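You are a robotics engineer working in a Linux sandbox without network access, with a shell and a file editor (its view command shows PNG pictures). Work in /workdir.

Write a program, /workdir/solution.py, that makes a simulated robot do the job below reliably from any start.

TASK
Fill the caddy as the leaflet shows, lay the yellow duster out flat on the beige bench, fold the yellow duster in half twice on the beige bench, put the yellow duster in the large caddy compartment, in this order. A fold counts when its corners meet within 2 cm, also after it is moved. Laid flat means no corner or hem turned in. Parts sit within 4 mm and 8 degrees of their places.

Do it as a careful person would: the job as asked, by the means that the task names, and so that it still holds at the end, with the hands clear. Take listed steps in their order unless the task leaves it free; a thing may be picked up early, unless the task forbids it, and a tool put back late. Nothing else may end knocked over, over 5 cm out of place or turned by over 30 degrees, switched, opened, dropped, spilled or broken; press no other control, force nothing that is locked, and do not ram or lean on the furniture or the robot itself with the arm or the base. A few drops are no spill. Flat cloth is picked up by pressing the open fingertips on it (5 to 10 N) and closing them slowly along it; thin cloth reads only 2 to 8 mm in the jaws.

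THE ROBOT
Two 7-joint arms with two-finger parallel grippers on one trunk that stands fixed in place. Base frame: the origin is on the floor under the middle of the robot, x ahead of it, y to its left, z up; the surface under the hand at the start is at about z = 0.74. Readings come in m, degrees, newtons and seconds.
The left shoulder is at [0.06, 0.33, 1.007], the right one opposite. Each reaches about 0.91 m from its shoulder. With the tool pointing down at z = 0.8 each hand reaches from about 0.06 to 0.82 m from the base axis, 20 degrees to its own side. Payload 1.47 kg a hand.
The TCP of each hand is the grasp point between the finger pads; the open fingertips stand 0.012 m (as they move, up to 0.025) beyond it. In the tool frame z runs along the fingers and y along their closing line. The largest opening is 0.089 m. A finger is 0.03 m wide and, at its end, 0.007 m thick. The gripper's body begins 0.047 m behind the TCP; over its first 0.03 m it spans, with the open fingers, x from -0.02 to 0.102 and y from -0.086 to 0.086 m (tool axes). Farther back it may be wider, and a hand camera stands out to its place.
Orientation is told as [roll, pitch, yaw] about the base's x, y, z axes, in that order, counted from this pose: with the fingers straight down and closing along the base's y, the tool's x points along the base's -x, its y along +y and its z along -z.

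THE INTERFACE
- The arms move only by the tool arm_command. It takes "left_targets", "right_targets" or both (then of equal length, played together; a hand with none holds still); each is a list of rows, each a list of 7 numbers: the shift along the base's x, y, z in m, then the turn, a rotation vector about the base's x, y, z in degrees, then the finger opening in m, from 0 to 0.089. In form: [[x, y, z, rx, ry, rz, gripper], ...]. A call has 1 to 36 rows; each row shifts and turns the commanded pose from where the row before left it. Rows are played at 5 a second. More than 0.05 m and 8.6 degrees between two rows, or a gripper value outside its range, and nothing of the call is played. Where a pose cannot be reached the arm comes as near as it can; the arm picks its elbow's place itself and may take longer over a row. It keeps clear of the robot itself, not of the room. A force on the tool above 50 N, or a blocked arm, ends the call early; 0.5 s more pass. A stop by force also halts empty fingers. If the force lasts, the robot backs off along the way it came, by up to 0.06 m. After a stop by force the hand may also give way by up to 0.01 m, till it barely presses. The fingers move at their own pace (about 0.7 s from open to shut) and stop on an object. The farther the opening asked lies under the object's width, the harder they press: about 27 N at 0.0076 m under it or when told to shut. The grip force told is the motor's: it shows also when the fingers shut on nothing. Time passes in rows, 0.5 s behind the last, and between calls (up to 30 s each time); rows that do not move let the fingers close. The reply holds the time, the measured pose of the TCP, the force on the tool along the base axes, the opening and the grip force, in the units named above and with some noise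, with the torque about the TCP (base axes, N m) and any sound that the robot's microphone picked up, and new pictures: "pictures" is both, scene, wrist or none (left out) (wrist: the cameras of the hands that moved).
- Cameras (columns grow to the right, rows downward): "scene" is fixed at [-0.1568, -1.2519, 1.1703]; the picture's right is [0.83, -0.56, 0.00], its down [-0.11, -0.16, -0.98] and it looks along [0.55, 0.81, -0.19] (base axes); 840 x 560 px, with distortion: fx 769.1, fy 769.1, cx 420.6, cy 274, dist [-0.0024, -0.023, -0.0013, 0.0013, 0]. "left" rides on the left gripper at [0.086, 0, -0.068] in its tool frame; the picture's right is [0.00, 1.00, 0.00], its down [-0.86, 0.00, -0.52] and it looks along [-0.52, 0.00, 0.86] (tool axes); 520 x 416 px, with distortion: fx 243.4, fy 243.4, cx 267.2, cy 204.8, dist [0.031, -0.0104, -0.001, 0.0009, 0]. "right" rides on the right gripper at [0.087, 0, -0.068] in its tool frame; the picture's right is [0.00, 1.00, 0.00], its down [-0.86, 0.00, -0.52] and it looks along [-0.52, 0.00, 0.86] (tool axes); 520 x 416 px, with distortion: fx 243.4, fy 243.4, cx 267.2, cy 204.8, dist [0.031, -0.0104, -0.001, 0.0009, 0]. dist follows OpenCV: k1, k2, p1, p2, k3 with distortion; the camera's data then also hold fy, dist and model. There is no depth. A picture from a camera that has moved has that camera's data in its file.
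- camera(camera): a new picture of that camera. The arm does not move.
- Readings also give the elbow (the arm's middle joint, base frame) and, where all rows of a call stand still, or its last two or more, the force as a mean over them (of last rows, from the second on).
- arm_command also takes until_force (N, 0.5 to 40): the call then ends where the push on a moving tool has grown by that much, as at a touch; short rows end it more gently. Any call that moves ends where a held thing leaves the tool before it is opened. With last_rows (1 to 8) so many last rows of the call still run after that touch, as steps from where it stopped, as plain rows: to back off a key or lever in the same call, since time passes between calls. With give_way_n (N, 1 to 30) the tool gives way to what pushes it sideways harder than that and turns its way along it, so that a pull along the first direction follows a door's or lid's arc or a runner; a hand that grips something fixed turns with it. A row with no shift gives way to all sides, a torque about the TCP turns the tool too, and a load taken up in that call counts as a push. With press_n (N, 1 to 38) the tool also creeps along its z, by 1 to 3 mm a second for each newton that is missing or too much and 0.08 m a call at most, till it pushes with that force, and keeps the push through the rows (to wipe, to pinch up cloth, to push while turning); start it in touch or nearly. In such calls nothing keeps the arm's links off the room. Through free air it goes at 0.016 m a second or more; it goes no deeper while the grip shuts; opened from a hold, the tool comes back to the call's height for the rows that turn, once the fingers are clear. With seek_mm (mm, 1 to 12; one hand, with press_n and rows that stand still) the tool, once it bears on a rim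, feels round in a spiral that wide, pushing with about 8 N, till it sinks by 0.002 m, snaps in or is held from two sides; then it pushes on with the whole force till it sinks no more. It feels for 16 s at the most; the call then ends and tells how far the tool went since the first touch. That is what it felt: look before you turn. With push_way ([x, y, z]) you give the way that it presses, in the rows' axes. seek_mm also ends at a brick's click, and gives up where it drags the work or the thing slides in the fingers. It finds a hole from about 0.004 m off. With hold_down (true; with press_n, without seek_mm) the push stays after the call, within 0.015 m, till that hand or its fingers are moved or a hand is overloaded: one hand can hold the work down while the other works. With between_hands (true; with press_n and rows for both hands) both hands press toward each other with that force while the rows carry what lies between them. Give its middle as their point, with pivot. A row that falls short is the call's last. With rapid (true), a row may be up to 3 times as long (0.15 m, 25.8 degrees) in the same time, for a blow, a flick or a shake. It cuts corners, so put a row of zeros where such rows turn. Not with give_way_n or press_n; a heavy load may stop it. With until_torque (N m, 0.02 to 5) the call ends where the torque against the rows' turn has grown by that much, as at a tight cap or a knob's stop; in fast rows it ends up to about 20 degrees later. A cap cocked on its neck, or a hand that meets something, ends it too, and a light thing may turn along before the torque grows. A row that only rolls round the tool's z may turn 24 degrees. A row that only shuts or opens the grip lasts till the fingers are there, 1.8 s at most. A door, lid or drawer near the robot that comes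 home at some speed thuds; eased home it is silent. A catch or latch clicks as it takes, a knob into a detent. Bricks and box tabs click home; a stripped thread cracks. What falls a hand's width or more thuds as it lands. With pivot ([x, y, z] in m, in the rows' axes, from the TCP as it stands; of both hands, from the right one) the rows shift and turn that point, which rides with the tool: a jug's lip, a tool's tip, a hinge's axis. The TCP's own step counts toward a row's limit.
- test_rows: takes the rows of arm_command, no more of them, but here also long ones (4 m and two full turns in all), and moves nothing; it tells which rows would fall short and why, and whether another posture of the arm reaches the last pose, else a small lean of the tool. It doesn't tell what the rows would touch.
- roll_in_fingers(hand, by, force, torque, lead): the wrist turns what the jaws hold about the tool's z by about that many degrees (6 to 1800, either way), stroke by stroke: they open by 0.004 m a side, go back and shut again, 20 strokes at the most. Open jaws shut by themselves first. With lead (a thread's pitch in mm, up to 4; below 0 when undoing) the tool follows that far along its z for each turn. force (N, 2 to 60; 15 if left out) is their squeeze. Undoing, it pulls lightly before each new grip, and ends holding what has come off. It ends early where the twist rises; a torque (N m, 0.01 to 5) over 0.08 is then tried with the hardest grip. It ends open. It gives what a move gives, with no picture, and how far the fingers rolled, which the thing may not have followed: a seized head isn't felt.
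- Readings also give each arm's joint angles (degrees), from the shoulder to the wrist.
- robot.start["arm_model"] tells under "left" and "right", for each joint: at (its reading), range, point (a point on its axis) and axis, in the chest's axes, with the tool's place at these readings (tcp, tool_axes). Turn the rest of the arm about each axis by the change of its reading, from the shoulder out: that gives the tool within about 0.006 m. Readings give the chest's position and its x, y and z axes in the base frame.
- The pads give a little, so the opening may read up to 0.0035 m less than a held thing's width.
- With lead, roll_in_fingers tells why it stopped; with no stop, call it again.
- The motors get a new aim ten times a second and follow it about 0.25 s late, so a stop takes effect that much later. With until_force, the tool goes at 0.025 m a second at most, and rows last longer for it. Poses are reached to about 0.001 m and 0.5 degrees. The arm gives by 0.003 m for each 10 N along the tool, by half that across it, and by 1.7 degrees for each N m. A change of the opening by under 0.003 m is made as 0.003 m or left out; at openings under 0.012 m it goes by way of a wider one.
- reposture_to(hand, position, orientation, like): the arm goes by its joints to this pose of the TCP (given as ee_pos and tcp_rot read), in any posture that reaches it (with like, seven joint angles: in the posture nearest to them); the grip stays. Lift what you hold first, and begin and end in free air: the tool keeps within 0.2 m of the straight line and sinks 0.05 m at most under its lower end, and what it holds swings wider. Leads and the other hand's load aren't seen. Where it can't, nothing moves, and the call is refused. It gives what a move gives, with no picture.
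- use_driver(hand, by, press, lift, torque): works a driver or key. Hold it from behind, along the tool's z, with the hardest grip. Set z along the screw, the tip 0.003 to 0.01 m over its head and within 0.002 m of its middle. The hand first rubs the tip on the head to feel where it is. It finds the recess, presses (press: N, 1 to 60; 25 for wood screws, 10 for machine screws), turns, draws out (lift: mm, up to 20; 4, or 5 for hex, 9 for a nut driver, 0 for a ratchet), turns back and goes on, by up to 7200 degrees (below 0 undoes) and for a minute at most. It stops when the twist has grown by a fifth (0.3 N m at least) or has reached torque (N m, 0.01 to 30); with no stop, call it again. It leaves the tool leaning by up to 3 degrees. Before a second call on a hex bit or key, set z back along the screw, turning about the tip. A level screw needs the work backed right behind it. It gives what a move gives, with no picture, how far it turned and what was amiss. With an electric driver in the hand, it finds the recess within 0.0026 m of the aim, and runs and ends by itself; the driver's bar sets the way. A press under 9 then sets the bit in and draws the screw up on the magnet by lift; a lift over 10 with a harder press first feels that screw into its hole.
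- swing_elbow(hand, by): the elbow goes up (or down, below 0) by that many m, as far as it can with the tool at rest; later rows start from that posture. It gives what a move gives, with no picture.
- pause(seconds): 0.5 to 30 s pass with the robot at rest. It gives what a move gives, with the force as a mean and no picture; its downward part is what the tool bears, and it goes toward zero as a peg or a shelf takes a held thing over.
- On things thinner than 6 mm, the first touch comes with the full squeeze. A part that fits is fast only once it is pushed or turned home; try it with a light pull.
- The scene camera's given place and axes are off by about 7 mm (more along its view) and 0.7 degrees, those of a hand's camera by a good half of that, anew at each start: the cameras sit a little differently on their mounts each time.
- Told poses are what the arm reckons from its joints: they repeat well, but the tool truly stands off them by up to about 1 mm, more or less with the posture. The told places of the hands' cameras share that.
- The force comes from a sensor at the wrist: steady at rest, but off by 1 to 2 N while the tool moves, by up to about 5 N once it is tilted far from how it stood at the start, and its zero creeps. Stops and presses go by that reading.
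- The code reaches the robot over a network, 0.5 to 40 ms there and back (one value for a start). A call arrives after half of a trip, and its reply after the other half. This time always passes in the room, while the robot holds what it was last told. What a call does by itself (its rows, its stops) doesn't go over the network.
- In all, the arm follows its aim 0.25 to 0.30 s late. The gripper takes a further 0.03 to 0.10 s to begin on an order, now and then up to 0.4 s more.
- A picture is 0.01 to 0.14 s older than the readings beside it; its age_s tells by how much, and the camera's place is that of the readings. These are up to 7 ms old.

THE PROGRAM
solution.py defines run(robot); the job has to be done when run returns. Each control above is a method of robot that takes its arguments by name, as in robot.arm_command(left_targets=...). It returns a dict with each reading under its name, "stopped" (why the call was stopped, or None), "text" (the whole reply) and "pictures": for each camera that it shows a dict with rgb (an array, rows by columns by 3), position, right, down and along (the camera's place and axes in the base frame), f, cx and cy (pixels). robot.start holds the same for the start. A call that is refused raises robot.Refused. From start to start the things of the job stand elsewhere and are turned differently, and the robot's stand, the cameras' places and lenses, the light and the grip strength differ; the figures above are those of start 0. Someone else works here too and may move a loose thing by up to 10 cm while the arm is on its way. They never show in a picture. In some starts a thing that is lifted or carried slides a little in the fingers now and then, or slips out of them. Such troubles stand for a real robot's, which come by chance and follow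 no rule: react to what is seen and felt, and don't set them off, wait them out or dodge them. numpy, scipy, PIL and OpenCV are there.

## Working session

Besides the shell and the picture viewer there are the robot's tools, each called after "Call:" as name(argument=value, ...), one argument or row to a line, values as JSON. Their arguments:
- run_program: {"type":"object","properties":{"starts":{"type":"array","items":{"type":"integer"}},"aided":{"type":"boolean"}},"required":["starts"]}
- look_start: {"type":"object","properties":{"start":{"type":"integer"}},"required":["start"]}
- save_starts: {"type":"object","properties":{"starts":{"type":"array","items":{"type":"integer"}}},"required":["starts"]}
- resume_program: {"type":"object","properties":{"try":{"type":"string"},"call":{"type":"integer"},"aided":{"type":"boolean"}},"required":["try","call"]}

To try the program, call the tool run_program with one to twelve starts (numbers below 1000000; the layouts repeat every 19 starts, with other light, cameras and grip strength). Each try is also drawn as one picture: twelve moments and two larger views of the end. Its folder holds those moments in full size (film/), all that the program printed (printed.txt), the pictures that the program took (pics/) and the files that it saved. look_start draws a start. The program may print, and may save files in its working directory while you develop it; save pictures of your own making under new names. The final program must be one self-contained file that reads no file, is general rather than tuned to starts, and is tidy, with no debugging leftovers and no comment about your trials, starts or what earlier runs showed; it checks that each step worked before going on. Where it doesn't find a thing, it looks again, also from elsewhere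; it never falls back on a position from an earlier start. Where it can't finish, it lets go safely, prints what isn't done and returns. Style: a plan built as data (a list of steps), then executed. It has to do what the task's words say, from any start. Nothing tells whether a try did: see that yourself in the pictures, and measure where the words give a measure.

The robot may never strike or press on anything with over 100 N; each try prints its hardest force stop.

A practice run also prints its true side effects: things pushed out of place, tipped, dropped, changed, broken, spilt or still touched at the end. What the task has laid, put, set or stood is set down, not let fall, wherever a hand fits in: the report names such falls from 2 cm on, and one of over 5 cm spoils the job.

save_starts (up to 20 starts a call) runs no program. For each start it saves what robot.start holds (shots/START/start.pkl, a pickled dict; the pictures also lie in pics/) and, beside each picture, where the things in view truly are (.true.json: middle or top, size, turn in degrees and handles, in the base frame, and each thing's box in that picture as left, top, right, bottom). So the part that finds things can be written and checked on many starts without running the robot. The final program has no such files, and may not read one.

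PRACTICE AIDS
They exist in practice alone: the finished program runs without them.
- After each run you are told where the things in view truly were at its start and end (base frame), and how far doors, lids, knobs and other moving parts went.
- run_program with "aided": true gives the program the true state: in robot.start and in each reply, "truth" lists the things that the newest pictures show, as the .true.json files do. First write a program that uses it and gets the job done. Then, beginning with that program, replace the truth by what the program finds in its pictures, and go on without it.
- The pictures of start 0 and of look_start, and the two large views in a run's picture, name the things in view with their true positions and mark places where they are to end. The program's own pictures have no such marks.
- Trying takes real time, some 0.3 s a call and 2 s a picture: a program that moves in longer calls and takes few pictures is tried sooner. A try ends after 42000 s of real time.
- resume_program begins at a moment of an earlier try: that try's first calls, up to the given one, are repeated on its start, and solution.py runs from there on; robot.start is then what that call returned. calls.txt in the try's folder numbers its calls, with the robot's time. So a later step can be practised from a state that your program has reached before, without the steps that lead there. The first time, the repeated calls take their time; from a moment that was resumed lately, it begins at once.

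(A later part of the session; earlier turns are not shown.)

```bash
cd /workdir && cat src/60_caddy.py
```

```text
# ---------------------------------------------------------------- filling the caddy

SLOT_SIDEWAYS = (0.0008, -0.0008, 0.0016, -0.0016, 0.0025, -0.0025)
SLOT_LENGTHWISE = (0.0022, -0.0022, 0.0045, -0.0045, 0.0)
MEETING = Aim(vec(0.42, 0.02, 1.01), tool(-90, -45))


class Packer:
    """Moves the kit's parts with the left hand."""

    def __init__(self, hands, scene):
        self.hands = hands
        self.scene = scene
        self.shunned, self.doubted, self.drags = None, None, 0

    def fit(self, part):
        """Brings the part to its place in the caddy and checks it there."""
        scene, corrections = self.scene, 0
        for _ in range(24):
            missing, lie = self.missing_before(part), scene.fallen.get(part)
            try:
                if not lie and part not in scene.where:
                    scene.hunt(part)
                elif missing and not (lie and scene.in_caddy(lie.middle)):
                    self.fit(missing[0])
                elif lie:
                    self.rescue(part)
                elif not self.placed(part):
                    self.move(part)
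                elif self.sits_right(part, corrections):
                    return
                else:
                    corrections += 1
                    (self.correct if part in LOOSE and corrections % 4 else self.move)(part)
            except Lost as lost:
                print(f"Looking again: {lost}.")
                scene.forget(part)
        raise Trouble(f"the {part.name} is not in its place")

    def review(self):
        """Checks that the loose parts are still in their places, and puts right what is not."""
        self.hands.rise(LEFT)
        self.hands.grip([LEFT], OPEN)
        views = self.views_of(CLEANER)
        for part in [part for part in LOOSE if not (self.measure(part, views) and self.within(part, 0.003, 7))]:
            self.fit(part)

    def within(self, part, distance, angle):
        miss = self.scene.home(part).sees(self.scene.where[part])
        return norm(miss.centre) < distance and abs(wrap(miss.yaw, 180 if part in DIVIDERS else 360)) < angle

    def placed(self, part):
        return part in self.scene.where and self.within(part, 0.015, 25)

    def missing_before(self, part):
        return [earlier for earlier in KIT[:KIT.index(part)] if not self.placed(earlier)]

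    def views_of(self, part):
        """Pictures of a part's place in the caddy from three sides, by which the caddy is found anew."""
        target = at(self.scene.home(part).centre, BENCH + 0.06)
        out = self.hands.arm[LEFT].outward(target)
        views = self.scene.close_ups(target, (60 - out, 180, 300 - out))
        self.scene.find_caddy(views)
        return views

    def measure(self, part, views):
        """Measures how the part stands at about its last known place; tells whether it does."""
        scene = self.scene
        if not scene.follow(part, views, 8):
            return False
        pose = scene.where[part]
        if part.shape.round:
            yaw, strength = label_yaw(part.shape, scene.uncovered(views, pose.centre, part), pose)
            log('label',round(strength,2))  #DEV
            pose.yaw = yaw if strength > 0.2 else pose.yaw
        log('SITS',part.name,scene.home(part).sees(pose),'true',terr(part,tpose('caddy').then(part.home)))  #DEV
        return True

    def sits_right(self, part, corrections):
        if not self.measure(part, self.views_of(part)):
            raise Lost(f"the {part.name} does not stand where it was put")
        ease = 1.5 if part in DIVIDERS else min(1 + 0.25 * corrections, 1.5)
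        return self.within(part, 0.0022 * ease, 4.5 * ease)

    def choose(self, part):
        scene = self.scene
        return choose_grip(self.hands, part, scene.where[part], part.turned_to(scene.home(part)), scene.obstacles(part))

    def move(self, part):
        """Takes a standing part and puts it in its place. One that cannot be taken so is treated as fallen."""
        hands, scene = self.hands, self.scene
        views = scene.read_label(part) if part.shape.round else []
        choice = self.choose(part)
        if choice is None:
            pose = scene.where.pop(part)
            scene.fallen[part] = Lie(pose.world(part.shape.middle), pose.axes, part.shape.middle)
            return
        grip, goal, lift = choice
        log('PLAN',part.name,scene.where[part],goal,lift,grip.point,yaw_and_lean(grip.axes))  #DEV
        self.take(part, grip, lift, views)
        tin(hands,part,grip,'lifted')  #DEV
        hands.travel(LEFT, *grip.on(goal, lift))
        self.put(part, grip, scene.caddy.sees(goal), lift)

    def take(self, part, grip, lift, views):
        """Takes a standing part, after looks on the way down; where they were wrong before, it goes by the search."""
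        hands, scene = self.hands, self.scene
        planned = scene.where[part]
        found_again = self.doubted and norm(self.doubted.centre - planned.centre) < 0.003
        hands.come_down_to(LEFT, *grip.on(planned, 0.12))
        for up in (0.12, 0.05):
            hands.go(LEFT, Aim(*grip.on(scene.where[part], up)), Aim())
            view = hands.look(LEFT)
            if not scene.follow(part, [view]) or norm(scene.where[part].centre - planned.centre) > 0.008:
                self.doubted = scene.where[part] = planned
                if not found_again:
                    raise Lost(f"the {part.name} is not where it was")
        if views:
            scene.follow(part, [view, *views])
        pose = scene.where[part]
        hands.grip([LEFT], grip.jaws.approach, 4)
        if part in DIVIDERS and room_for(grip, pose, scene.caddy.world(CADDY.body)) < 0.003:
            self.lower(grip, pose, [(0.023, 0.002)], 3.0)
            for opening in (0.024, 0.034, grip.jaws.approach):
                hands.grip([LEFT], opening)
        self.close_on(part, grip, pose)
        self.lift_off(part, grip, pose, lift)

    def close_on(self, part, grip, pose):
        if self.lower(grip, pose, [(0.0, 0.004)], 3.0) > 0.004:
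            raise Lost(f"the fingers do not get down round the {part.name}")
        self.hands.grip([LEFT], grip.jaws.shut, 4)
        tin(self.hands,part,grip,'gripped')  #DEV

    def lift_off(self, part, grip, pose, lift):
        """Lifts the part, unless it is so heavy that it must be taking something else along."""
        hands, start = self.hands, self.hands.aim[LEFT].place
        self.scene.forget(part)
        unloaded = min(hands.force(LEFT)[2], 0.0)
        hands.shift(LEFT, UP * 0.03, step=0.01)
        log('LOAD',part.name,round(unloaded-hands.force(LEFT)[2],1),hands.force(LEFT)[2])  #DEV
        if unloaded - hands.force(LEFT)[2] > (5.0 if part.shape.round else 2.0):
            hands.go(LEFT, Aim(start), step=0.005)
            hands.grip([LEFT], grip.jaws.approach)
            raise Lost(f"the {part.name} is stuck")
        hands.go(LEFT, Aim(*grip.on(pose, lift)))
        self.check_hold(part, grip)

    def check_hold(self, part, grip, hand=LEFT):
        if self.hands.holds(hand) and self.hands.width(hand) > grip.jaws.width + 0.008:
            self.hands.let_go(hand)
        if not self.hands.holds(hand):
            log('LOST',part.name,self.hands.place(hand),self.hands.width(hand),self.hands.squeeze(hand))  #DEV
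            raise Lost(f"the {part.name} is not in the hand")

    def lower(self, grip, pose, stages, force):
        """Lowers the tool through the stages (height, step a row) until it touches; tells its height over the pose."""
        place, axes = grip.on(pose)
        heights = [self.hands.aim[LEFT].place[2] - place[2]]
        self.hands.go(LEFT, Aim(place + UP * heights[0], axes))
        for height, step in stages:
            heights += list(np.linspace(heights[-1], height, max(math.ceil((heights[-1] - height) / step), 0) + 1)[1:])
        self.hands.go(LEFT, *[Aim(place + UP * height) for height in heights], until_force=force)
        return self.hands.place(LEFT)[2] - place[2]

    def slot_in(self, part, grip, inside):
        """Feels for the slot: first lengthwise past the caddy's rim, then sideways between the ribs."""
        hands, goal = self.hands, self.scene.caddy.then(inside)
        ribs = 0.043 if part is LONG else 0.021
        if part is not LONG:
            off_wall = self.scene.caddy.then(replace(inside, y=inside.y + 0.002))
            self.lower(grip, off_wall, [(0.04, 0.003), (0.034, 0.005)], 2.0)
        sideways, lengthwise, offset = list(SLOT_SIDEWAYS), list(SLOT_LENGTHWISE), Pose(0, 0, 0)
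        while True:
            height = self.lower(grip, goal.then(offset), [(ribs + 0.007, 0.002), (ribs - 0.004, 0.0008)], 2.0)
            if not hands.reading["stopped"]:
                height = self.lower(grip, goal.then(offset), [(0.01, 0.003), (-0.005, 0.0015)], 4.0)
            log('DOWN',part.name,offset,round(height,4),hands.reading['left_torque'])  #DEV
            self.check_hold(part, grip)
            if height < 0.012:
                return True
            hands.shift(LEFT, UP * max(ribs + 0.004 - height, 0.007 if height > 0.041 else 0.004))
            if height > max(ribs + 0.0025, 0.041) and lengthwise:
                offset.y = lengthwise.pop(0)
            elif sideways:
                offset.x = sideways.pop(0)
            else:
                return False

    def sight_caddy(self, part, grip, inside, lift):
        """Finds the caddy anew from above the part's place, with the part in the hand."""
        hands = self.hands
        hands.go(LEFT, Aim(*grip.on(self.scene.caddy.then(inside), lift)), Aim())
        held = grip.holding(part.shape.body, hands.place(LEFT), hands.axes(LEFT))
        return self.scene.find_caddy([hands.look(LEFT).without([held])])

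    def sink(self, part, grip, inside):
        """Lowers the part into its place; tells whether it got down there."""
        goal = self.scene.caddy.then(inside)
        self.hands.go(LEFT, Aim(*grip.on(goal, 0.09)), Aim(*grip.on(goal, 0.068)))
        self.check_hold(part, grip)
        if part in DIVIDERS:
            return self.slot_in(part, grip, inside)
        return self.lower(grip, goal, [(0.016, 0.005), (-0.005, 0.0015)], 2.0) < 0.035

    def put(self, part, grip, inside, lift):
        self.check_hold(part, grip)
        seen = any(self.sight_caddy(part, grip, inside, height) for height in (min(lift, 0.1), 0.15))
        if seen and self.sink(part, grip, inside):
            self.release(part, grip, self.scene.caddy.then(inside))
        else:
            tin(self.hands,part,grip,'blocked')  #DEV
            self.lift_off(part, grip, self.scene.caddy.then(inside), 0.12)
            self.set_aside(part, grip)

    def release(self, part, grip, goal):
        hands = self.hands
        tin(hands,part,grip,'down')  #DEV
        self.check_hold(part, grip)
        hands.grip([LEFT], grip.jaws.width + (0.005 if part is PAD else 0.01))
        hands.shift(LEFT, UP * 0.04, step=0.02)
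        hands.go(LEFT, Aim(*grip.on(goal, 0.12), OPEN))
        self.scene.where[part] = goal

    def correct(self, part):
        """Shifts a loose part that stands nearly right, without lifting it out."""
        choice = self.choose(part)
        if choice is None:
            return
        (grip, goal, _), start = choice, self.scene.where[part]
        self.hands.come_down_to(LEFT, *grip.on(start, 0.06))
        self.hands.grip([LEFT], grip.jaws.approach, 4)
        self.close_on(part, grip, start)
        self.hands.go(LEFT, Aim(*grip.on(start, 0.005)), Aim(*grip.on(goal, 0.005)), step=0.003, spin=4.0)
        self.lower(grip, goal, [(-0.005, 0.001)], 2.0)
        self.release(part, grip, goal)

    def rescue(self, part):
        """Brings a fallen part a move nearer to standing on a free spot."""
        lie, plans = self.scene.fallen[part], Rescue(self.hands, self.scene, part, self.shunned)
        move, self.shunned = plans.first_move(lie), None
        if move is None:
            return self.make_room(part, lie, plans)
        grip, goal, lift = move
        self.shunned = grip.jaws
        log('RESCUE',part.name,grip.jaws,grip.point,yaw_and_lean(grip.on(lie)[1]),goal and (goal.middle,yaw_and_lean(grip.on(goal)[1])),lift)  #DEV
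        if not self.reach_for(grip, lie, 0.007 * (grip.jaws is EDGES)):
            raise Lost(f"the fingers do not get down round the {part.name}")
        if self.hands.reading["stopped"]:
            growth = tip_length(grip.jaws.width) - tip_length(grip.jaws.approach)
            self.hands.shift(LEFT, (0.001 - growth) * self.hands.axes(LEFT)[:, 2])
        self.hands.grip([LEFT], grip.jaws.shut, 4)
        tin(self.hands,part,grip,'gripped')  #DEV
        stance, upright = stance_of(part.shape, lie, 25)
        if stance == 0 and part in DIVIDERS:
            lie = replace(lie.shifted(UP * 0.002), axes=upright)
            self.hands.go(LEFT, Aim(*grip.on(lie)), step=0.003, spin=3.0)
        self.lift_off(part, grip, lie, lift or 0.09)
        self.shunned = None
        tin(self.hands,part,grip,'lifted')  #DEV
        if goal is None:
            return self.put_from_edges(part, grip)
        self.hands.travel(LEFT, *grip.on(goal, lift))
        self.set_down(part, grip, goal)

    def make_room(self, part, lie, plans):
        """Draws a part to where it has more room, or takes out a divider that hems it in."""
        scene, drag = self.scene, plans.freeing_drag(lie)
        hemmed_in = part in DIVIDERS and scene.in_caddy(lie.middle) and scene.caddy.local(lie.middle)[1] < LONG.home.y
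        for neighbour in filter(self.placed, DIVIDERS[::-1]) if hemmed_in and not drag else ():
            choice = self.choose(neighbour)
            if choice:
                log('CLEAR',neighbour.name)  #DEV
                self.take(neighbour, choice[0], choice[2], [])
                return self.set_aside(neighbour, choice[0])
        drag, self.drags = drag or plans.roomiest_drag(lie), self.drags + 1
        if drag is None or self.drags > 8:
            raise Trouble(f"the {part.name} lies where it cannot be taken")
        self.drag(part, lie, *drag)

    def reach_for(self, grip, lie, beyond):
        """Goes to the grip along the tool's axis, and so much beyond, or to a touch; tells whether it got near."""
        hands, (place, axes) = self.hands, grip.on(lie)
        hands.rise(LEFT)
        hands.grip([LEFT], grip.jaws.approach, 4)
        hands.come_down_to(LEFT, place - 0.05 * axes[:, 2], axes)
        ways = np.concatenate([np.arange(-0.046, -0.015, 0.004), np.linspace(-0.015, beyond, 20)])
        hands.go(LEFT, *[Aim(place + way * axes[:, 2]) for way in ways], until_force=2.5)
        short = (place - hands.place(LEFT)) @ axes[:, 2]
        log('REACH',round(short,4),hands.reading['stopped'])  #DEV
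        if short > 0.009:
            hands.go(LEFT, Aim(place - 0.05 * axes[:, 2]), step=0.01)
        return short <= 0.009

    def drag(self, part, lie, touch, shift):
        """Draws a part along with the shut fingertips. Where a divider sticks, its edges are not to be tried."""
        hands = self.hands
        log('DRAG',part.name,shift,yaw_and_lean(touch.on(lie)[1]))  #DEV
        if self.reach_for(touch, lie, 0.022):
            hands.shift(LEFT, shift, step=0.004, press_n=2.0, push_way=[0, 0, -1])
            hands.shift(LEFT, UP * 0.04, step=0.01)
        hands.rise(LEFT)
        hands.grip([LEFT], OPEN)
        self.scene.study(part, lie.middle + shift)
        if part in self.scene.fallen and norm(self.scene.fallen[part].middle - lie.middle) < 0.004:
            self.shunned = EDGES

    def put_from_edges(self, part, edges):
        """Brings a divider that is held by its edges to its place, or sets it aside if its turn has not come."""
        home = self.scene.home(part)
        choice = choose_grip(self.hands, part, home, [home], self.scene.obstacles(part),
                             lambda grip: overhangs(part.shape, grip)[1] > 0.057)
        if choice is None:
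            raise Trouble(f"the place of the {part.name} cannot be reached")
        faces, _, lift = choice
        self.hand_over(part, edges, faces)
        if self.missing_before(part):
            return self.set_aside(part, faces)
        self.hands.come_down_to(LEFT, *faces.on(home, lift))
        self.put(part, faces, part.home, lift)

    def hand_over(self, part, edges, faces):
        """The right hand takes a divider by its end and turns it cut corners down, and the left changes its grip."""
        hands, shape, (toward, _, deeper) = self.hands, part.shape, MEETING.axes.T
        near_end, far_end = (MEETING.place + way * shape.body[:, 1].max() * toward for way in (1, -1))
        hold, flat = far_end - (tip_length(FACES.width) - 0.018) * toward, turn(toward * -90) @ tool(90, -45)
        hands.come_down_to(LEFT, *edges.on(Lie(MEETING.place, MEETING.axes @ np.round(edges.axes).T, shape.middle)))
        self.check_hold(part, edges)
        try:
            hands.grip([RIGHT], 0.04)
            hands.come_down_to(RIGHT, hold - 0.06 * toward, flat)
            hands.go(RIGHT, Aim(hold), step=0.004, until_force=3.0)
            hands.grip([RIGHT], 0.0, 4)
            self.check_hold(part, faces, RIGHT)
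            hands.grip([LEFT], EDGES.approach + 0.006)
            hands.shift(LEFT, -0.05 * hands.axes(LEFT)[:, 2], step=0.015)
            hands.go(LEFT, Aim(near_end - 0.05 * toward - 0.07 * deeper, MEETING.axes), Aim())
            beyond, side = read_end(hands.look(LEFT), near_end, MEETING.axes)
            upright = MEETING.axes @ tool(yaw_and_lean(faces.axes)[0]).T
            place, axes = faces.on(Lie(MEETING.place + beyond * toward, upright, shape.middle))
            hands.move({RIGHT: [Aim(hold, turn(toward * 90 * side) @ flat)],
                        LEFT: [Aim(place - 0.05 * axes[:, 2], axes, 0.03)]})
            hands.go(LEFT, Aim(place), step=0.004, until_force=3.0)
            hands.grip([LEFT], 0.0, 4)
            if hands.holds(LEFT):
                hands.grip([RIGHT], 0.03)
            hands.shift(RIGHT, -0.07 * toward, step=0.015)
        finally:
            hands.let_go(RIGHT)
            hands.park(RIGHT)
        self.check_hold(part, faces)
        tin(hands,part,faces,'handed')  #DEV

    def set_aside(self, part, grip):
        """Stands the part in the hand on a free spot, to be taken anew from there."""
        goal = Rescue(self.hands, self.scene, part).stand_for(grip)
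        log('ASIDE',part.name,goal.middle,yaw_and_lean(grip.on(goal)[1]))  #DEV
        self.hands.come_down_to(LEFT, *grip.on(goal, 0.09))
        self.set_down(part, grip, goal)

    def set_down(self, part, grip, goal):
        """Sets the part down on a free spot. A divider first settles on its edge between the loosened fingers."""
        hands = self.hands
        self.check_hold(part, grip)
        self.lower(grip, goal, [(0.03, 0.005), (-0.015, 0.0015)], 2.0)
        tin(hands,part,grip,'down')  #DEV
        self.check_hold(part, grip)
        for opening in (0.007, 0.0, 0.007) if part in DIVIDERS else ():
            hands.grip([LEFT], opening)
        hands.grip([LEFT], grip.jaws.approach, 4)
        hands.shift(LEFT, -0.05 * hands.axes(LEFT)[:, 2], step=0.01)
        hands.rise(LEFT)
        hands.grip([LEFT], OPEN)
        self.scene.study(part, goal.middle)
```

```bash
cd /workdir && cat src/00_head.py src/10_hands.py
```

```text
"""Fill a cleaning caddy, then spread, fold and stow a duster, with two arms and their hand cameras."""
import copy
import math
from contextlib import suppress
from dataclasses import dataclass, replace
from functools import partial
from itertools import pairwise, permutations, product
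from typing import Callable

import cv2
import numpy as np
from scipy import ndimage
from scipy.optimize import least_squares
from scipy.spatial import ConvexHull, cKDTree
from scipy.spatial.transform import Rotation

LEFT, RIGHT = HANDS = ("left", "right")
SHOULDER = {LEFT: np.array([0.06, 0.33, 1.007]), RIGHT: np.array([0.06, -0.33, 1.007])}
TOOL_DOWN = np.diag([-1.0, 1.0, -1.0])
CAMERA_IN_TOOL = np.array([0.086, 0.0, -0.068])
CAMERA_TILT = 31.0
OPEN = 0.089
AHEAD, ACROSS, UP = np.eye(3)

BENCH, BENCH_DEPTH = 0.74, 0.6
BEIGE = np.array([1.08, 1.0, 0.82])
CADDY_HALF = np.array([0.103, 0.153])
CADDY_FLOOR = BENCH + 0.003
CADDY_RIM = BENCH + 0.05
CLEAR = BENCH + 0.21


class Trouble(Exception):
    """A step could not be done."""


class Lost(Trouble):
    """Something is not where it was thought to be, in the hand or on the bench."""


# ---------------------------------------------------------------- geometry

def vec(*values):
    return np.array(values, float)


def at(point, z):
    return vec(point[0], point[1], z)


def heading(degrees):
    return vec(math.cos(math.radians(degrees)), math.sin(math.radians(degrees)), 0.0)


def bearing(vector):
    return math.degrees(math.atan2(vector[1], vector[0]))


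def level(vector):
    """The horizontal unit vector along the given one."""
    return at(vector, 0.0) / max(math.hypot(vector[0], vector[1]), 1e-9)


def left_of(vector):
    return vec(-vector[1], vector[0], 0.0)


def norm(vector):
    return float(np.linalg.norm(vector))


def wrap(degrees, period=360.0):
    return (degrees + period / 2) % period - period / 2


def turn(vector):
    return Rotation.from_rotvec(vector, degrees=True).as_matrix()


def tool(yaw, pitch=0.0, roll=0.0):
    """The tool's axes; the camera is on the side opposite to the yaw's heading."""
    return Rotation.from_euler("xyz", [roll, pitch, yaw], degrees=True).as_matrix() @ TOOL_DOWN


def leaning(yaw, lean):
    return turn(at(lean, 0.0)) @ tool(yaw)


def yaw_and_lean(axes):
    back = -axes[:, 2]
    lean = level(np.cross(UP, back)) * math.degrees(math.atan2(math.hypot(back[0], back[1]), back[2]))
    return bearing(-(turn(-lean) @ axes)[:, 0]), lean


def tip_length(opening):
    """How far the fingertips stand beyond the TCP."""
    return math.sqrt(0.055 ** 2 - (opening / 2 - 0.009) ** 2) - 0.030


def box(xs, ys, zs):
    return np.array([(x, y, z) for x in xs for y in ys for z in zs], float)


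def rings(*profile, count=24):
    """Points on circles about the z axis, each given by its radius and its height over the bench."""
    return np.array([heading(angle) * radius + UP * (BENCH + height)
                     for radius, height in profile for angle in np.arange(count) * 360 / count])


def gripper_blocks(opening):
    """Blocks in the tool's frame that hold the pads, fingers, knuckles and links, the body, wrist and camera."""
    pad, finger, knuckle = opening / 2 + vec(0.007, 0.012, 0.032)
    link, tip = opening * 0.4 + 0.051, tip_length(opening)
    return np.array([[(-0.016, 0.016), (-pad, pad), (-0.02, tip)],
                     [(-0.016, 0.016), (-finger, finger), (-0.02, tip - 0.009)],
                     [(-0.016, 0.016), (-knuckle, knuckle), (-0.035, -0.01)],
                     [(-0.016, 0.016), (-link, link), (-0.1, -0.03)],
                     [(-0.03, 0.03), (-0.054, 0.054), (-0.1, -0.045)],
                     [(-0.053, 0.04), (-0.05, 0.05), (-0.2, -0.085)],
                     [(0.03, 0.108), (-0.013, 0.013), (-0.125, -0.058)]])


def finger_parts(opening):
    """The corners, in the tool's frame, of what the hand's camera sees of both fingers."""
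    parts = []
    for (xs, (_, outer), zs), inner in zip(gripper_blocks(opening), vec(0.5, 0.5, 0.5, 0.25) * opening):
        parts += [box(xs, (side * inner, side * outer), zs) for side in (-1, 1)]
    return parts


def gripper_corners(place, axes, opening):
    return np.concatenate([box(*block) for block in gripper_blocks(opening)]) @ axes.T + place


def gripper_gaps(place, axes, opening, points, first_block=0):
    """Each point's distance from the gripper."""
    blocks, local = gripper_blocks(opening)[first_block:], ((points - place) @ axes)[:, None]
    beyond = np.maximum(blocks[:, :, 0] - local, local - blocks[:, :, 1])
    return (np.linalg.norm(np.maximum(beyond, 0), axis=2) + np.minimum(beyond.max(2), 0)).min(1)


@dataclass
class Pose:
    """A place and a turn on the bench, or so much above it."""
    x: float
    y: float
    yaw: float
    lift: float = 0.0

    @property
    def centre(self):
        return vec(self.x, self.y, self.lift)

    @property
    def axes(self):
        return turn(UP * self.yaw)

    def world(self, points):
        return np.asarray(points, float) @ self.axes.T + self.centre

    def local(self, points):
        return (np.asarray(points, float) - self.centre) @ self.axes

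    def then(self, inner):
        """The pose on the bench of something given in this one's frame."""
        return Pose(*self.world(inner.centre)[:2], self.yaw + inner.yaw, self.lift + inner.lift)

    def sees(self, other):
        """The other pose in this one's frame."""
        x, y, lift = self.local(other.centre)
        return Pose(x, y, wrap(other.yaw - self.yaw), lift)


@dataclass
class Lie:
    """Any place and turn of a thing: where its own point `own` is, and its axes."""
    middle: np.ndarray
    axes: np.ndarray
    own: np.ndarray

    @property
    def centre(self):
        return at(self.middle, 0.0)

    def world(self, points):
        return (points - self.own) @ self.axes.T + self.middle

    def shifted(self, shift):
        return replace(self, middle=self.middle + shift)


# ---------------------------------------------------------------- moving

class Arm:
    """The joints of one arm, to choose postures with the elbow upright and to foresee reach."""

    def __init__(self, hand, model, chest):
        self.hand = hand
        self.side = 1 if hand == LEFT else -1
        self.rest = np.array(model["at"], float)
        self.points = np.array([*model["point"], model["tcp"]], float) + chest
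        self.spins = np.array(model["axis"], float)
        self.axes = np.array(model["tool_axes"], float).T

    def outward(self, place):
        return bearing(place - SHOULDER[self.hand])

    def forward(self, joints):
        """The joints' places and the TCP, the joints' axes, and the tool's axes."""
        points, spins, axes = self.points.copy(), self.spins.copy(), np.eye(3)
        for k, own in enumerate(turn(self.spins * (joints - self.rest)[:, None])):
            spins[k] = axes @ self.spins[k]
            axes = axes @ own
            points[k + 1] = points[k] + axes @ (self.points[k + 1] - self.points[k])
        return points, spins, axes @ self.axes

    def solve(self, place, axes):
        """Joint angles for the pose, well within the joints' ends, or None."""
        out = self.outward(place - 0.25 * axes[:, 2])
        wrist = (yaw_and_lean(axes)[0] - out) % 360 - 180
        joints, free = vec(-self.side * out, 10, 0, 105, 0, 65, self.side * wrist), [0, 1, 3, 4, 5, 6]
        for _ in range(25):
            points, spins, now = self.forward(joints)
            error = np.concatenate([place - points[7], 0.3 * Rotation.from_matrix(axes @ now.T).as_rotvec()])
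            if norm(error) < 1e-4:
                fine = joints[3] > 42 and joints[3] < 170 and joints[5] > 12 and abs(joints[6]) < 165
                return joints if fine and abs(joints[4]) < 90 else None
            slopes = np.hstack([np.cross(spins, points[7] - points[:7]), 0.3 * spins])[free].T
            change = np.degrees(np.linalg.solve(slopes.T @ slopes + 2e-5 * np.eye(6), slopes.T @ error))
            joints[free] += change * min(1.0, 25 / np.abs(change).max())
        return None

    def drawn_in(self, joints, distance):
        """The posture with the tool so much nearer to the shoulder, if there is one."""
        points, _, axes = self.forward(joints)
        nearer = self.solve(points[7] - distance * heading(self.outward(points[7])), axes) if distance else None
        return joints if nearer is None else nearer

    def leftmost(self, joints):
        """How far the housings of the elbow and the wrist stand out along y."""
        points, spins, _ = self.forward(joints)
        return max(points[k, 1] + length * spins[k, 1] + radius * math.sqrt(max(1 - spins[k, 1] ** 2, 0))
                   for k, length, radius in ((3, 0.13, 0.045), (5, 0.088, 0.035)))


@dataclass
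class Aim:
    """A waypoint of one hand; what is left out stays as it is."""
    place: np.ndarray = None
    axes: np.ndarray = None
    opening: float = None


class Hands:
    """Both arms: their latest readings, their moves and their cameras."""

    def __init__(self, robot):
        self.robot = robot
        self.reading = robot.start
        self.arm = {hand: Arm(hand, robot.start["arm_model"][hand], robot.start["chest position"]) for hand in HANDS}
        self.aim = {hand: Aim(self.place(hand), self.axes(hand), OPEN) for hand in HANDS}
        self.mount = {hand: np.zeros(6) for hand in HANDS}
        self.gains = {hand: np.ones(3) for hand in HANDS}
        self.walls = SHOULDER[LEFT][:2] + vec(0.75, 0.2)
        self.walls[1] -= min(self.wall_gap(LEFT, self.joints(LEFT), OPEN), 0)

    def place(self, hand):
        return np.array(self.reading[hand + "_ee_pos"], float)

    def axes(self, hand):
        roll, pitch, yaw = self.reading[hand + "_tcp_rot"]
        return tool(yaw, pitch, roll)

    def force(self, hand):
        return np.array(self.reading.get(hand + "_mean force", self.reading[hand + "_wrist_force"]), float)

    def width(self, hand):
        return self.reading[hand + "_grip_width"]

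    def squeeze(self, hand):
        return self.reading[hand + "_grip_force"]

    def joints(self, hand):
        return np.array(self.reading[hand + "_joint angles"], float)

    def plan(self, paths, step, spin):
        """Rows along the waypoints. The wrist turns the way that keeps the camera from facing its shoulder."""
        rows, state = {hand: [] for hand in paths}, {}
        for hand in paths:
            yaw, lean = yaw_and_lean(self.aim[hand].axes)
            wound = self.arm[hand].outward(self.place(hand)) + 180 + self.arm[hand].side * self.joints(hand)[6]
            state[hand] = (self.aim[hand].place, wound + wrap(yaw - wound), lean, self.aim[hand].opening)
        for aims in zip(*paths.values()):
            before, count = dict(state), 1
            for hand, aim in zip(paths, aims):
                place, yaw, lean, opening = state[hand]
                place = place if aim.place is None else aim.place
                if aim.axes is not None:
                    (yaw, lean), out = yaw_and_lean(aim.axes), self.arm[hand].outward(place)
                    yaw = out + (yaw - out) % 360
                state[hand] = (place, yaw, lean, opening if aim.opening is None else aim.opening)
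                angle = math.hypot(yaw - before[hand][1], norm(lean - before[hand][2]))
                count = max(count, math.ceil(max(norm(place - before[hand][0]) / step, angle / spin) - 1e-6))
            for hand in paths:
                (start, yaw0, lean0, _), (place, yaw, lean, opening) = before[hand], state[hand]
                stages = [leaning(yaw0 + (yaw - yaw0) * k, lean0 + (lean - lean0) * k)
                          for k in np.linspace(0, 1, count + 1)]
                for last, following in pairwise(stages):
                    twist = Rotation.from_matrix(following @ last.T).as_rotvec(degrees=True)
                    rows[hand].append([float(value) for value in (*(place - start) / count, *twist, opening)])
        return rows

    def note_aim(self, hand, place, axes, opening):
        """Keeps track of the commanded pose, from which rows count; the readings take out its drift."""
        shift, twist = self.place(hand) - place, Rotation.from_matrix(self.axes(hand) @ axes.T).as_rotvec(degrees=True)
        trust = 1.0 if norm(shift) > 0.002 or norm(twist) > 1.0 else 0.3
        self.aim[hand] = Aim(place + trust * shift, turn(trust * twist) @ axes, opening)

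    def play(self, rows, **options):
        """Plays the rows; tells whether all of them were played."""
        for first in range(0, len(next(iter(rows.values()))), 36):
            parts = {hand: its_rows[first:first + 36] for hand, its_rows in rows.items()}
            self.reading = self.robot.arm_command(**{hand + "_targets": parts[hand] for hand in parts}, **options)
            for hand, part in parts.items():
                passed = [(self.aim[hand].place, self.aim[hand].axes)]
                for row in np.repeat(part, 10, 0) / 10:
                    passed.append((passed[-1][0] + row[:3], turn(row[3:6]) @ passed[-1][1]))
                if self.reading["stopped"]:
                    passed.sort(key=lambda pose: -norm(pose[0] - self.place(hand)))
                self.note_aim(hand, *passed[-1], part[-1][6])
            if self.reading["stopped"] or "out of reach" in self.reading["text"]:
                return False
        return True

    def move(self, paths, step=0.04, spin=8.0, **options):
        return self.play(self.plan(paths, step, spin), **options)

    def go(self, hand, *aims, **options):
        return self.move({hand: aims}, **options)

    def shift(self, hand, offset, **options):
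        return self.go(hand, Aim(self.aim[hand].place + offset), **options)

    def wait(self, hands, rows=2):
        return self.move({hand: [Aim()] * rows for hand in hands})

    def grip(self, hands, opening, rows=3):
        return self.move({hand: [Aim(opening=opening)] * rows for hand in hands})

    def wall_gap(self, hand, joints, opening):
        """How far the arm stays from the wall behind the bench and from the one at its left end."""
        points, _, axes = self.arm[hand].forward(joints)
        gaps = self.walls - gripper_corners(points[7], axes, opening)[:, :2]
        return min(gaps.min(), self.walls[1] - self.arm[hand].leftmost(joints))

    def posture(self, hand, place, axes, opening=OPEN):
        """Joint angles for the pose that keep the arm off the walls, or None."""
        joints = self.arm[hand].solve(place, axes)
        return joints if joints is not None and self.wall_gap(hand, joints, opening) > 0 else None

    def route(self, hand, start, goal, opening):
        """The postures to pass between two; near a wall the arm first swings or draws away from it."""
        options = []
        for draw, swing in product((0, 0.05, 0.1), range(0, 50, 5)):
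            detour = [self.arm[hand].drawn_in(joints, draw) + swing * np.eye(7)[0] for joints in (start, goal)]
            way = [start, *detour, goal] if swing or draw else [start, goal]
            gaps = [self.wall_gap(hand, stage, opening) for leg in pairwise(way) for stage in np.linspace(*leg, 14)]
            options.append((min(gaps), way))
            if min(gaps) >= min(gaps[0], gaps[-1], 0):
                return way
        return max(options, key=lambda option: option[0])[1]

    def travel(self, hand, place, axes):
        """A long way through free air, by the joints; tells whether the hand kept what it held."""
        goal = self.arm[hand].solve(place, axes)
        if goal is None:
            raise Trouble(f"the {hand} hand cannot reach {np.round(place, 2)}")
        for joints in self.route(hand, self.joints(hand), goal, self.aim[hand].opening)[1:]:
            points, _, its_axes = self.arm[hand].forward(joints)
            angles = Rotation.from_matrix(its_axes @ TOOL_DOWN).as_euler("xyz", degrees=True)
            try:
                self.reading = self.robot.reposture_to(hand=hand, position=points[7].tolist(),
                                                       orientation=angles.tolist(), like=joints.tolist())
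                self.note_aim(hand, points[7], its_axes, self.aim[hand].opening)
            except self.robot.Refused:
                self.go(hand, Aim(points[7], its_axes))
            if "left the tool" in str(self.reading["stopped"]):
                return False
            if self.reading["stopped"]:
                raise Lost(f"something is in the way of the {hand} hand")
        return True

    def rise(self, hand, z=CLEAR):
        """Goes up to the height; where the arm is too short for that, it draws in on the way."""
        place, path = self.aim[hand].place, []
        for height in np.arange(z, place[2] + 0.004, -0.03)[::-1]:
            for _ in range(3):
                if self.arm[hand].solve(at(place, height), self.axes(hand)) is None and norm(place[:2]) > 0.6:
                    place = place + 0.01 * level(SHOULDER[hand] - place)
            path.append(Aim(at(place, height)))
        return not path or self.go(hand, *path)

    def come_down_to(self, hand, place, axes):
        """Travels at a clear height to above the pose, or as near to that as the arm reaches, and goes down to it."""
        over = at(place, max(place[2], CLEAR + 0.1 * (1 + axes[2, 2])))
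        for _ in range(10):
            if self.arm[hand].solve(over, axes) is None:
                over = over + 0.01 * level(SHOULDER[hand] - place)
        self.rise(hand)
        return self.travel(hand, over, axes) and (norm(over - place) < 0.001 or self.go(hand, Aim(place, axes)))

    def holds(self, hand):
        return self.width(hand) > 0.0015 and self.squeeze(hand) > 1.2

    def let_go(self, hand):
        """Sets down what the hand may hold, right under it, and opens it."""
        if self.holds(hand):
            self.go(hand, Aim(at(self.aim[hand].place, BENCH + 0.03)), step=0.004, until_force=3.0)
            self.grip([hand], min(self.width(hand) + 0.025, OPEN))

    def park(self, hand):
        self.rise(hand)
        self.travel(hand, SHOULDER[hand] + vec(0.33, -0.2 * (hand == RIGHT), 0.05), tool(180.0))

    def look(self, hand):
        fingers = [part @ self.axes(hand).T + self.place(hand) for part in finger_parts(self.width(hand))]
        return View(self.robot.camera(camera=hand)["pictures"][hand], self.mount[hand], self.gains[hand], fingers)

    def balance(self, hand, view, bench):
        """Takes the colour cast out of the camera's pictures, by points that mostly lie on bare bench."""
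        pixels = view.project(bench)
        if view.shows(pixels).any():
            colour = np.median(view.sample(view.smooth, pixels)[view.shows(pixels)], 0)
            self.gains[hand] *= BEIGE * colour[1] / colour

    def look_from(self, hand, place, axes):
        """A picture taken at rest with the tool at that pose."""
        self.rise(hand)
        self.travel(hand, place, axes)
        self.wait([hand], 1)
        return self.look(hand)

    def look_at(self, hand, target, yaw, slant, distance):
        """A picture of the target along about that heading and that far from straight down; None if out of reach."""
        for change, its_slant in product((0, 15, -15, 30, -30), np.radians((slant, slant - 8))):
            sight = heading(yaw + change) * math.sin(its_slant) - UP * math.cos(its_slant)
            axes = tool(yaw + change, max(CAMERA_TILT - 8 - slant, 0))
            place = target - distance * sight - axes @ CAMERA_IN_TOOL
            place = place - sight * max(CLEAR - place[2], 0) / -sight[2]
            if self.posture(hand, place, axes) is not None:
                return self.look_from(hand, place, axes)
        return None
```

```bash
cd /workdir && cat src/20_view.py src/30_things.py
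```

```text
# ---------------------------------------------------------------- pictures

class View:
    """A hand camera's picture; `mount` corrects the camera's told place (3 in m) and axes (3 in degrees)."""

    def __init__(self, picture, mount, gains, fingers):
        self.picture = picture
        self.mount = mount
        self.rgb = np.float32(picture["rgb"] * gains)
        self.focal = vec(picture["f"], picture.get("fy", picture["f"]))
        self.middle = vec(picture["cx"], picture["cy"])
        self.dist = np.asarray(picture.get("dist", np.zeros(5)), float)
        self.size = vec(self.rgb.shape[1], self.rgb.shape[0])
        self.smooth = cv2.GaussianBlur(self.rgb, (0, 0), 0.8)
        self.light = self.smooth.mean(2)
        self.fingers = fingers
        self.blank()

    def frame(self, mount=None):
        mount = self.mount if mount is None else mount
        axes = np.column_stack([self.picture[key] for key in ("right", "down", "along")])
        return self.picture["position"] + axes @ mount[:3], axes @ turn(mount[3:])

    @property
    def eye(self):
        return self.frame()[0]

    def project(self, points, mount=None):
        eye, axes = self.frame(mount)
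        seen = (np.asarray(points) - eye) @ axes
        depth = np.maximum(seen[..., 2], 1e-3)
        x, y = np.clip(seen[..., 0] / depth, -2, 2), np.clip(seen[..., 1] / depth, -2, 2)
        k1, k2, p1, p2, k3 = self.dist
        r2 = np.minimum(x * x + y * y, 3.0)
        gain = 1 + r2 * (k1 + r2 * (k2 + r2 * k3))
        bent = np.stack([x * gain + 2 * p1 * x * y + p2 * (r2 + 2 * x * x),
                         y * gain + 2 * p2 * x * y + p1 * (r2 + 2 * y * y)], -1)
        return bent * self.focal + self.middle

    def silhouette(self, bodies, margin):
        """The pixels that the bodies, each given by its points, cover or come near."""
        image = np.zeros(self.light.shape, np.uint8)
        for points in bodies:
            hull = cv2.convexHull(np.rint(self.project(points)).astype(np.int32))
            cv2.fillConvexPoly(image, hull, 1)
            cv2.polylines(image, [hull], True, 1, 2 * margin)
        return image > 0

    def blank(self):
        """Marks the gripper as hiding what lies behind it."""
        self.clear = ~self.silhouette(self.fingers, 7)
        self.clear[int(0.89 * self.size[1]):] = False
        return self

    def without(self, bodies=(), pixels=False):
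        """The same picture with the bodies and the marked pixels blanked out as well."""
        view = copy.copy(self)
        view.clear = self.clear & ~(self.silhouette(bodies, 3) | pixels)
        return view

    def shows(self, pixels):
        """Which pixels lie in the picture, off the gripper and off what is blanked out."""
        return np.all((pixels >= 1) & (pixels <= self.size - 2), -1) & (self.sample(self.clear, pixels) > 0.5)

    def share(self, colour):
        """For each pixel, from 0 to 1, how surely it has the colour."""
        return np.clip((self.smooth @ colour / (self.light + 12) - 0.1) / 0.14, 0, 1)

    def sample(self, image, pixels):
        flat = np.asarray(pixels, np.float32).reshape(-1, 2)
        padded = np.concatenate([flat, np.zeros((-len(flat) % 1000, 2), np.float32)]).reshape(-1, 1000, 2)
        values = cv2.remap(np.asarray(image, np.float32), padded, None, cv2.INTER_LINEAR)
        return values.reshape(-1, *image.shape[2:])[:len(flat)].reshape(*pixels.shape[:-1], *image.shape[2:])


def grid(centre, half, step, z):
    """Points on a level, indexed by x, then y."""
    xs = centre[0] + np.arange(-round(half[0] / step), round(half[0] / step) + 1) * step
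    ys = centre[1] + np.arange(-round(half[1] / step), round(half[1] / step) + 1) * step
    x, y = np.meshgrid(xs, ys, indexing="ij")
    return np.stack([x, y, np.full_like(x, z)], -1)


def peak(profiles):
    """Where each row of values is highest, between the samples, and how high."""
    rows = np.arange(len(profiles))
    best = np.clip(np.argmax(profiles, 1), 1, profiles.shape[1] - 2)
    low, top, high = (profiles[rows, best + k] for k in (-1, 0, 1))
    return best + np.clip((low - high) / np.minimum(2 * (low + high - 2 * top), -1e-6), -1, 1), top


# ---------------------------------------------------------------- rigid things

TEAL, PINK, BLUE = vec(-1, 0.8, 0.2), vec(0.5, -1, 0.5), vec(-0.2, -0.8, 1)
BRIGHT = vec(0.5, 0.0, 0.5)
DIVIDER_TOP, RACK_TOP = CADDY_FLOOR + 0.044, BENCH + 0.014


@dataclass(eq=False)
class Shape:
    """How a thing looks and what room it takes, in its own frame: x to its back, z as on the bench."""
    colour: np.ndarray
    outline: np.ndarray
    loops: np.ndarray
    white: Callable = None
    round: bool = False

    def __post_init__(self):
        self.body = self.loops.reshape(-1, 3)
        self.foot, self.top = self.body[:, 2].min(), self.body[:, 2].max()
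        self.middle = UP * (self.foot + self.top) / 2
        self.least_support = 0.3 if self.round else 0.65

    def skin(self):
        """The middles of small patches all over the surface, and their outward normals as long as their areas."""
        foot, top = ([loop * (scale, scale, 1) for scale in (0.0, 0.4, 0.7)] for loop in self.loops[[0, -1]])
        loops = np.array([*foot, *self.loops, *top[::-1]])
        ahead = np.roll(loops, -1, 1)
        middles = (loops[:-1] + loops[1:] + ahead[:-1] + ahead[1:]) / 4
        return middles.reshape(-1, 3), np.cross(ahead[:-1] - loops[1:], ahead[1:] - loops[:-1]).reshape(-1, 3) / 2


def walls(half_x, half_y, foot, top, step=0.008):
    """Loops of points round an upright box, from its foot to its top."""
    corners = np.array([(1, 1), (-1, 1), (-1, -1), (1, -1), (1, 1)]) * (half_x, half_y)
    loop = np.concatenate([np.linspace(start, end, math.ceil(norm(end - start) / step), endpoint=False)
                           for start, end in zip(corners, corners[1:])])
    return np.array([[at(point, z) for point in loop] for z in np.linspace(foot, top, int((top - foot) / step) + 2)])


def divider(length):
    return Shape(BRIGHT, box((-0.0015, 0.0015), (-length / 2, length / 2), [DIVIDER_TOP]),
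                 walls(0.0015, length / 2, CADDY_FLOOR, DIVIDER_TOP), lambda x, z: z > 0)


def bottle(colour, outline, white, *profile):
    heights = np.linspace(0, profile[-1][1], 20)
    radii = np.interp(heights, *np.transpose(profile)[::-1])
    return Shape(colour, outline, rings(*zip(radii, heights), count=16).reshape(20, 16, 3), white, round=True)


CADDY = Shape(TEAL, box(*np.outer(CADDY_HALF, (-1, 1)), [CADDY_RIM]), walls(*CADDY_HALF, BENCH, CADDY_RIM, 0.012))
CADDY_AND_FOOT = replace(CADDY, outline=box(*np.outer(CADDY_HALF, (-1, 1)), (BENCH, CADDY_RIM)))
LONG_DIVIDER, SHORT_DIVIDER = divider(0.199), divider(0.097)
SPONGE = Shape(PINK, box((-0.015, 0.008), (-0.042, 0.042), [BENCH + 0.06]), walls(0.015, 0.042, BENCH, BENCH + 0.06),
               lambda x, z: x > 0.008)
CREAM = bottle(PINK, rings((0.0133, 0.116), (0.0133, 0.1345)), lambda x, z: z < BENCH + 0.113,
               (0.025, 0.083), (0.014, 0.113), (0.014, 0.134), (0.004, 0.142))
SPRAY = bottle(BLUE, rings((0.023, 0.002), (0.023, 0.1), (0.013, 0.117)), lambda x, z: z > BENCH + 0.115,
               (0.023, 0.098), (0.0135, 0.115), (0.0135, 0.134), (0.008, 0.136), (0.008, 0.152))
RIBS = np.concatenate([box((-0.039, -0.029, 0.029, 0.039), (-0.145, -0.056, -0.05), BENCH + vec(0.012, 0.024)),
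                       box((-0.095, 0.095), (-0.051, -0.041), BENCH + vec(0.012, 0.024, 0.035, 0.046))])
CADDY_LABEL = box([-CADDY_HALF[0]], (-0.005, 0.106), BENCH + vec(0.011, 0.038))
RACK_PLACES = (Pose(-0.0175, 0, 0), Pose(0.0175, -0.066, 0), Pose(0.0175, 0.066, 0))
RACK_BODY = grid((0, 0), (0.035, 0.125), 0.005, RACK_TOP)[::2, ::2].reshape(-1, 3)
RACK_FROM_EDGE, RACK_FROM_END = 0.1315, 0.265
LEAFLET = np.array([(0.27 + 0.7 * height, y, BENCH + height)
                    for height in np.arange(0, 0.27, 0.015) for y in np.arange(-0.24, 0.241, 0.015)])


def level_map(views, image_of, points):
    """The mean over the views of an image's values at the points, and how many views show each point."""
    total, count = np.zeros(points.shape[:-1]), np.zeros(points.shape[:-1])
    for view in views:
        pixels = view.project(points)
        shown = view.shows(pixels)
        total += shown * view.sample(image_of(view), pixels)
        count += shown
    return total / np.maximum(count, 1), count


def best_match(evidence, points, inside, reach, halo, yaws):
    """The pose at which a pattern covers most evidence and its halo least, with a score of up to 1."""
    step = points[1, 0, 0] - points[0, 0, 0]
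    spots, best = grid((0, 0), (reach + halo,) * 2, step, 0.0), (-1.0, None)
    for yaw in yaws:
        local = Pose(0, 0, yaw).local(spots)
        pattern = inside(local[..., 0], local[..., 1])
        around = ~pattern & (ndimage.distance_transform_edt(~pattern) * step <= halo)
        kernel = pattern / pattern.sum() - 0.7 * around / around.sum()
        score = cv2.filter2D(evidence.astype(np.float32), -1, kernel, borderType=cv2.BORDER_CONSTANT)
        index = np.unravel_index(np.argmax(score), score.shape)
        best = max(best, (float(score[index]), Pose(*points[index][:2], yaw)), key=lambda match: match[0])
    return best


def search(shape, views, centre, half):
    """The rough pose of a coloured thing: where the views agree on its colour at the height of its widest part."""
    z, step, inside, reach, yaws = {
        CADDY: (CADDY_RIM, 0.004, lambda x, y: (abs(x) < CADDY_HALF[0]) & (abs(y) < CADDY_HALF[1]), 0.19,
                range(-40, 41, 2)),
        SPONGE: (SPONGE.top, 0.002, lambda x, y: (abs(x + 0.0035) < 0.0115) & (abs(y) < 0.042), 0.046,
                 range(-90, 90, 5)),
        CREAM: (BENCH + 0.13, 0.002, lambda x, y: np.hypot(x, y) < 0.014, 0.016, [0]),
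        SPRAY: (BENCH + 0.098, 0.002, lambda x, y: np.hypot(x, y) < 0.023, 0.025, [0]),
    }[shape]
    points = grid(centre, half, step, z)
    mean, count = level_map(views, lambda view: view.share(shape.colour), points)
    evidence = (1.5 * mean ** 2 - 0.5) * np.minimum(count / min(len(views), 2), 1)
    score, pose = best_match(evidence, points, inside, reach, 0.012, yaws)
    return pose if score > 0.25 else None


def search_rack(views, centre, half):
    """The rough pose of the rack, by the bright top edges of its three dividers."""
    points = grid(centre, half, 0.0015, DIVIDER_TOP)
    mean, _ = level_map(views, lambda view: np.log(view.smooth @ BRIGHT + 10), points)
    ridge = np.clip(mean - np.maximum(np.roll(mean, 3, 0), np.roll(mean, -3, 0)), 0, 0.3) / 0.3

    def inside(x, y):
        return np.any([(abs(x - place.x) < 0.0015) & (abs(y - place.y) < length / 2)
                       for place, length in zip(RACK_PLACES, (0.199, 0.097, 0.097))], 0)

    score, pose = best_match(ridge, points, inside, 0.12, 0.005, np.arange(-6, 6.1, 1.0))
    return pose if score > 0.12 else None


def find_edges(view, shape, pose, reach):
    """Along the shape's outline: its points, the nearest edges of its colour, their normals, and the points tried."""
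    seen = pose.world(shape.outline) - view.eye
    hull = shape.outline[cv2.convexHull(np.float32(seen[:, :2] / -seen[:, 2:]), returnPoints=False)[:, 0]]
    points, along = [], []
    for start, end in zip(hull, np.roll(hull, -1, 0)):
        count = max(round(norm(end - start) / 0.003), 1)
        points += [start + (end - start) * (k + 0.5) / count for k in range(count)]
        along += [(end - start) / norm(end - start)] * count
    points = np.array(points)
    pixels = view.project(pose.world(points))
    tangents = view.project(pose.world(points + np.array(along) * 0.001)) - pixels
    tangents /= np.linalg.norm(tangents, axis=1, keepdims=True) + 1e-9
    normals = tangents[:, ::-1] * (-1, 1)
    offsets = np.arange(-reach - 2.5, reach + 2.6, 0.5)
    strips = (pixels[:, None, None] + normals[:, None, None] * offsets[:, None, None]
              + tangents[:, None, None] * np.arange(-1.0, 1.1)[:, None])
    tried = view.shows(strips).all((1, 2))
    colours = view.sample(view.rgb, strips).mean(2)
    drop = -ndimage.gaussian_filter1d(colours @ shape.colour, 1.5, axis=1, order=1)[:, 5:-5]
    index, height = peak(drop)
    found = tried & (height > 0.017 * (colours.mean((1, 2)) + 20)) & (index > 0.5) & (index < drop.shape[1] - 1.5)
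    edges = pixels + normals * (offsets[5] + index / 2)[:, None]
    return points[found], edges[found], normals[found], int(tried.sum())


def fit_outline(shape, views, pose, reach=8, slack=None):
    """Refines a pose on the edges in the views and tells which share of the outline bears it out.

    With `slack` (m, degrees) the views' camera mount is refined too, by about that much."""
    start = views[0].mount.copy()
    spread = np.repeat(slack, 3) if slack else np.ones(0)
    state = np.concatenate([[pose.x, pose.y, pose.yaw, 0.0], np.zeros(len(spread))])
    guess, unit = state.copy(), np.concatenate([[0.001, 0.001, 0.5, 0.2], spread])
    doubt = np.concatenate([[0.02, 0.02, 0.01 if shape.round else 10.0, 0.3], spread])

    def misses(values):
        mount, tried = start + values[4:] if slack else start, Pose(*values[:3], pose.lift)
        return np.concatenate([((view.project(tried.world(points), mount) - edges) * normals).sum(1) + values[3]
                               for view, (points, edges, normals, _) in zip(views, found)])

    def cost(values):
        return np.concatenate([misses(values) * weights, (values - guess) / doubt])

    for its_reach in (reach, (reach + 2) / 2, 2, 2):
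        found = [find_edges(view, shape, Pose(*state[:3], pose.lift), its_reach) for view in views]
        if sum(len(points) for points, *_ in found) < 8:
            return pose, 0.0
        for width in (its_reach, its_reach / 2, its_reach / 4):
            weights = 1 / np.sqrt(1 + (misses(state) / width) ** 2)
            state = least_squares(cost, state, x_scale=unit, max_nfev=6).x
        if slack:
            views[0].mount[:] = start + state[4:]
    support = (np.abs(misses(state)) < 1.2).sum() / sum(tried for *_, tried in found)
    return Pose(*state[:3], pose.lift), float(support)


def white_side_back(views, pose):
    """The sponge's pose, turned half round if its white layer lies on the other side of the pink."""
    turned = pose.then(Pose(-0.007, 0, 180))
    strip = box((0.0105, 0.0125), np.linspace(-0.035, 0.035, 15), [SPONGE.top])
    return max(pose, turned, key=lambda one: level_map(views, lambda view: view.rgb.min(2), one.world(strip))[0].mean())


def label_yaw(shape, views, pose):
    """The bottle's yaw by the side edges of its label, which is at the front, and how well they show."""
    half, colour = (60, -BLUE + vec(0.5, -0.5, 0)) if shape is SPRAY else (53, PINK)
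    steps = np.arange(1.0, 25.0, 1.5)
    angles = np.outer((-1, 1), (half,))[:, None] + np.outer((1, -1), steps)[:, None] * vec(1, -1)[:, None]
    out = -np.stack([np.cos(np.radians(angles)), np.sin(np.radians(angles)), 0 * angles], -1)
    radius = 0.023 if shape is SPRAY else (abs(out / (0.023, 0.025, 1)) ** 3.2).sum(-1, keepdims=True) ** (-1 / 3.2)
    surface = (out * radius)[..., None, :] + UP * (BENCH + np.linspace(0.052, 0.074, 6))[:, None]
    yaws = np.arange(-180.0, 180.0)
    turns = turn(np.outer(yaws, UP))
    points, normals = (np.einsum("yij,...j->y...i", turns, own) for own in (surface, out))
    points += pose.centre
    scores, weights = np.zeros(360), np.zeros(360)
    for view in views:
        pixels, sight = view.project(points), view.eye - points[..., 0, :]
        distance = np.linalg.norm(sight, axis=-1)
        facing = (sight * normals).sum(-1) / distance
        weight = np.clip(facing - 0.15, 0, 0.4) * view.shows(pixels).all(-1) * np.minimum(0.3 / distance, 1)
        weight = weight.min(2) * np.exp(-steps / 10)
        tint = view.sample(view.smooth @ colour / (view.light + 12), pixels).mean(-1)
        scores += ((tint[:, :, 0] - tint[:, :, 1]) * weight).sum((1, 2))
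        weights += weight.sum((1, 2))
    best = int(np.argmax(scores))
    return yaws[best], scores[best]
```

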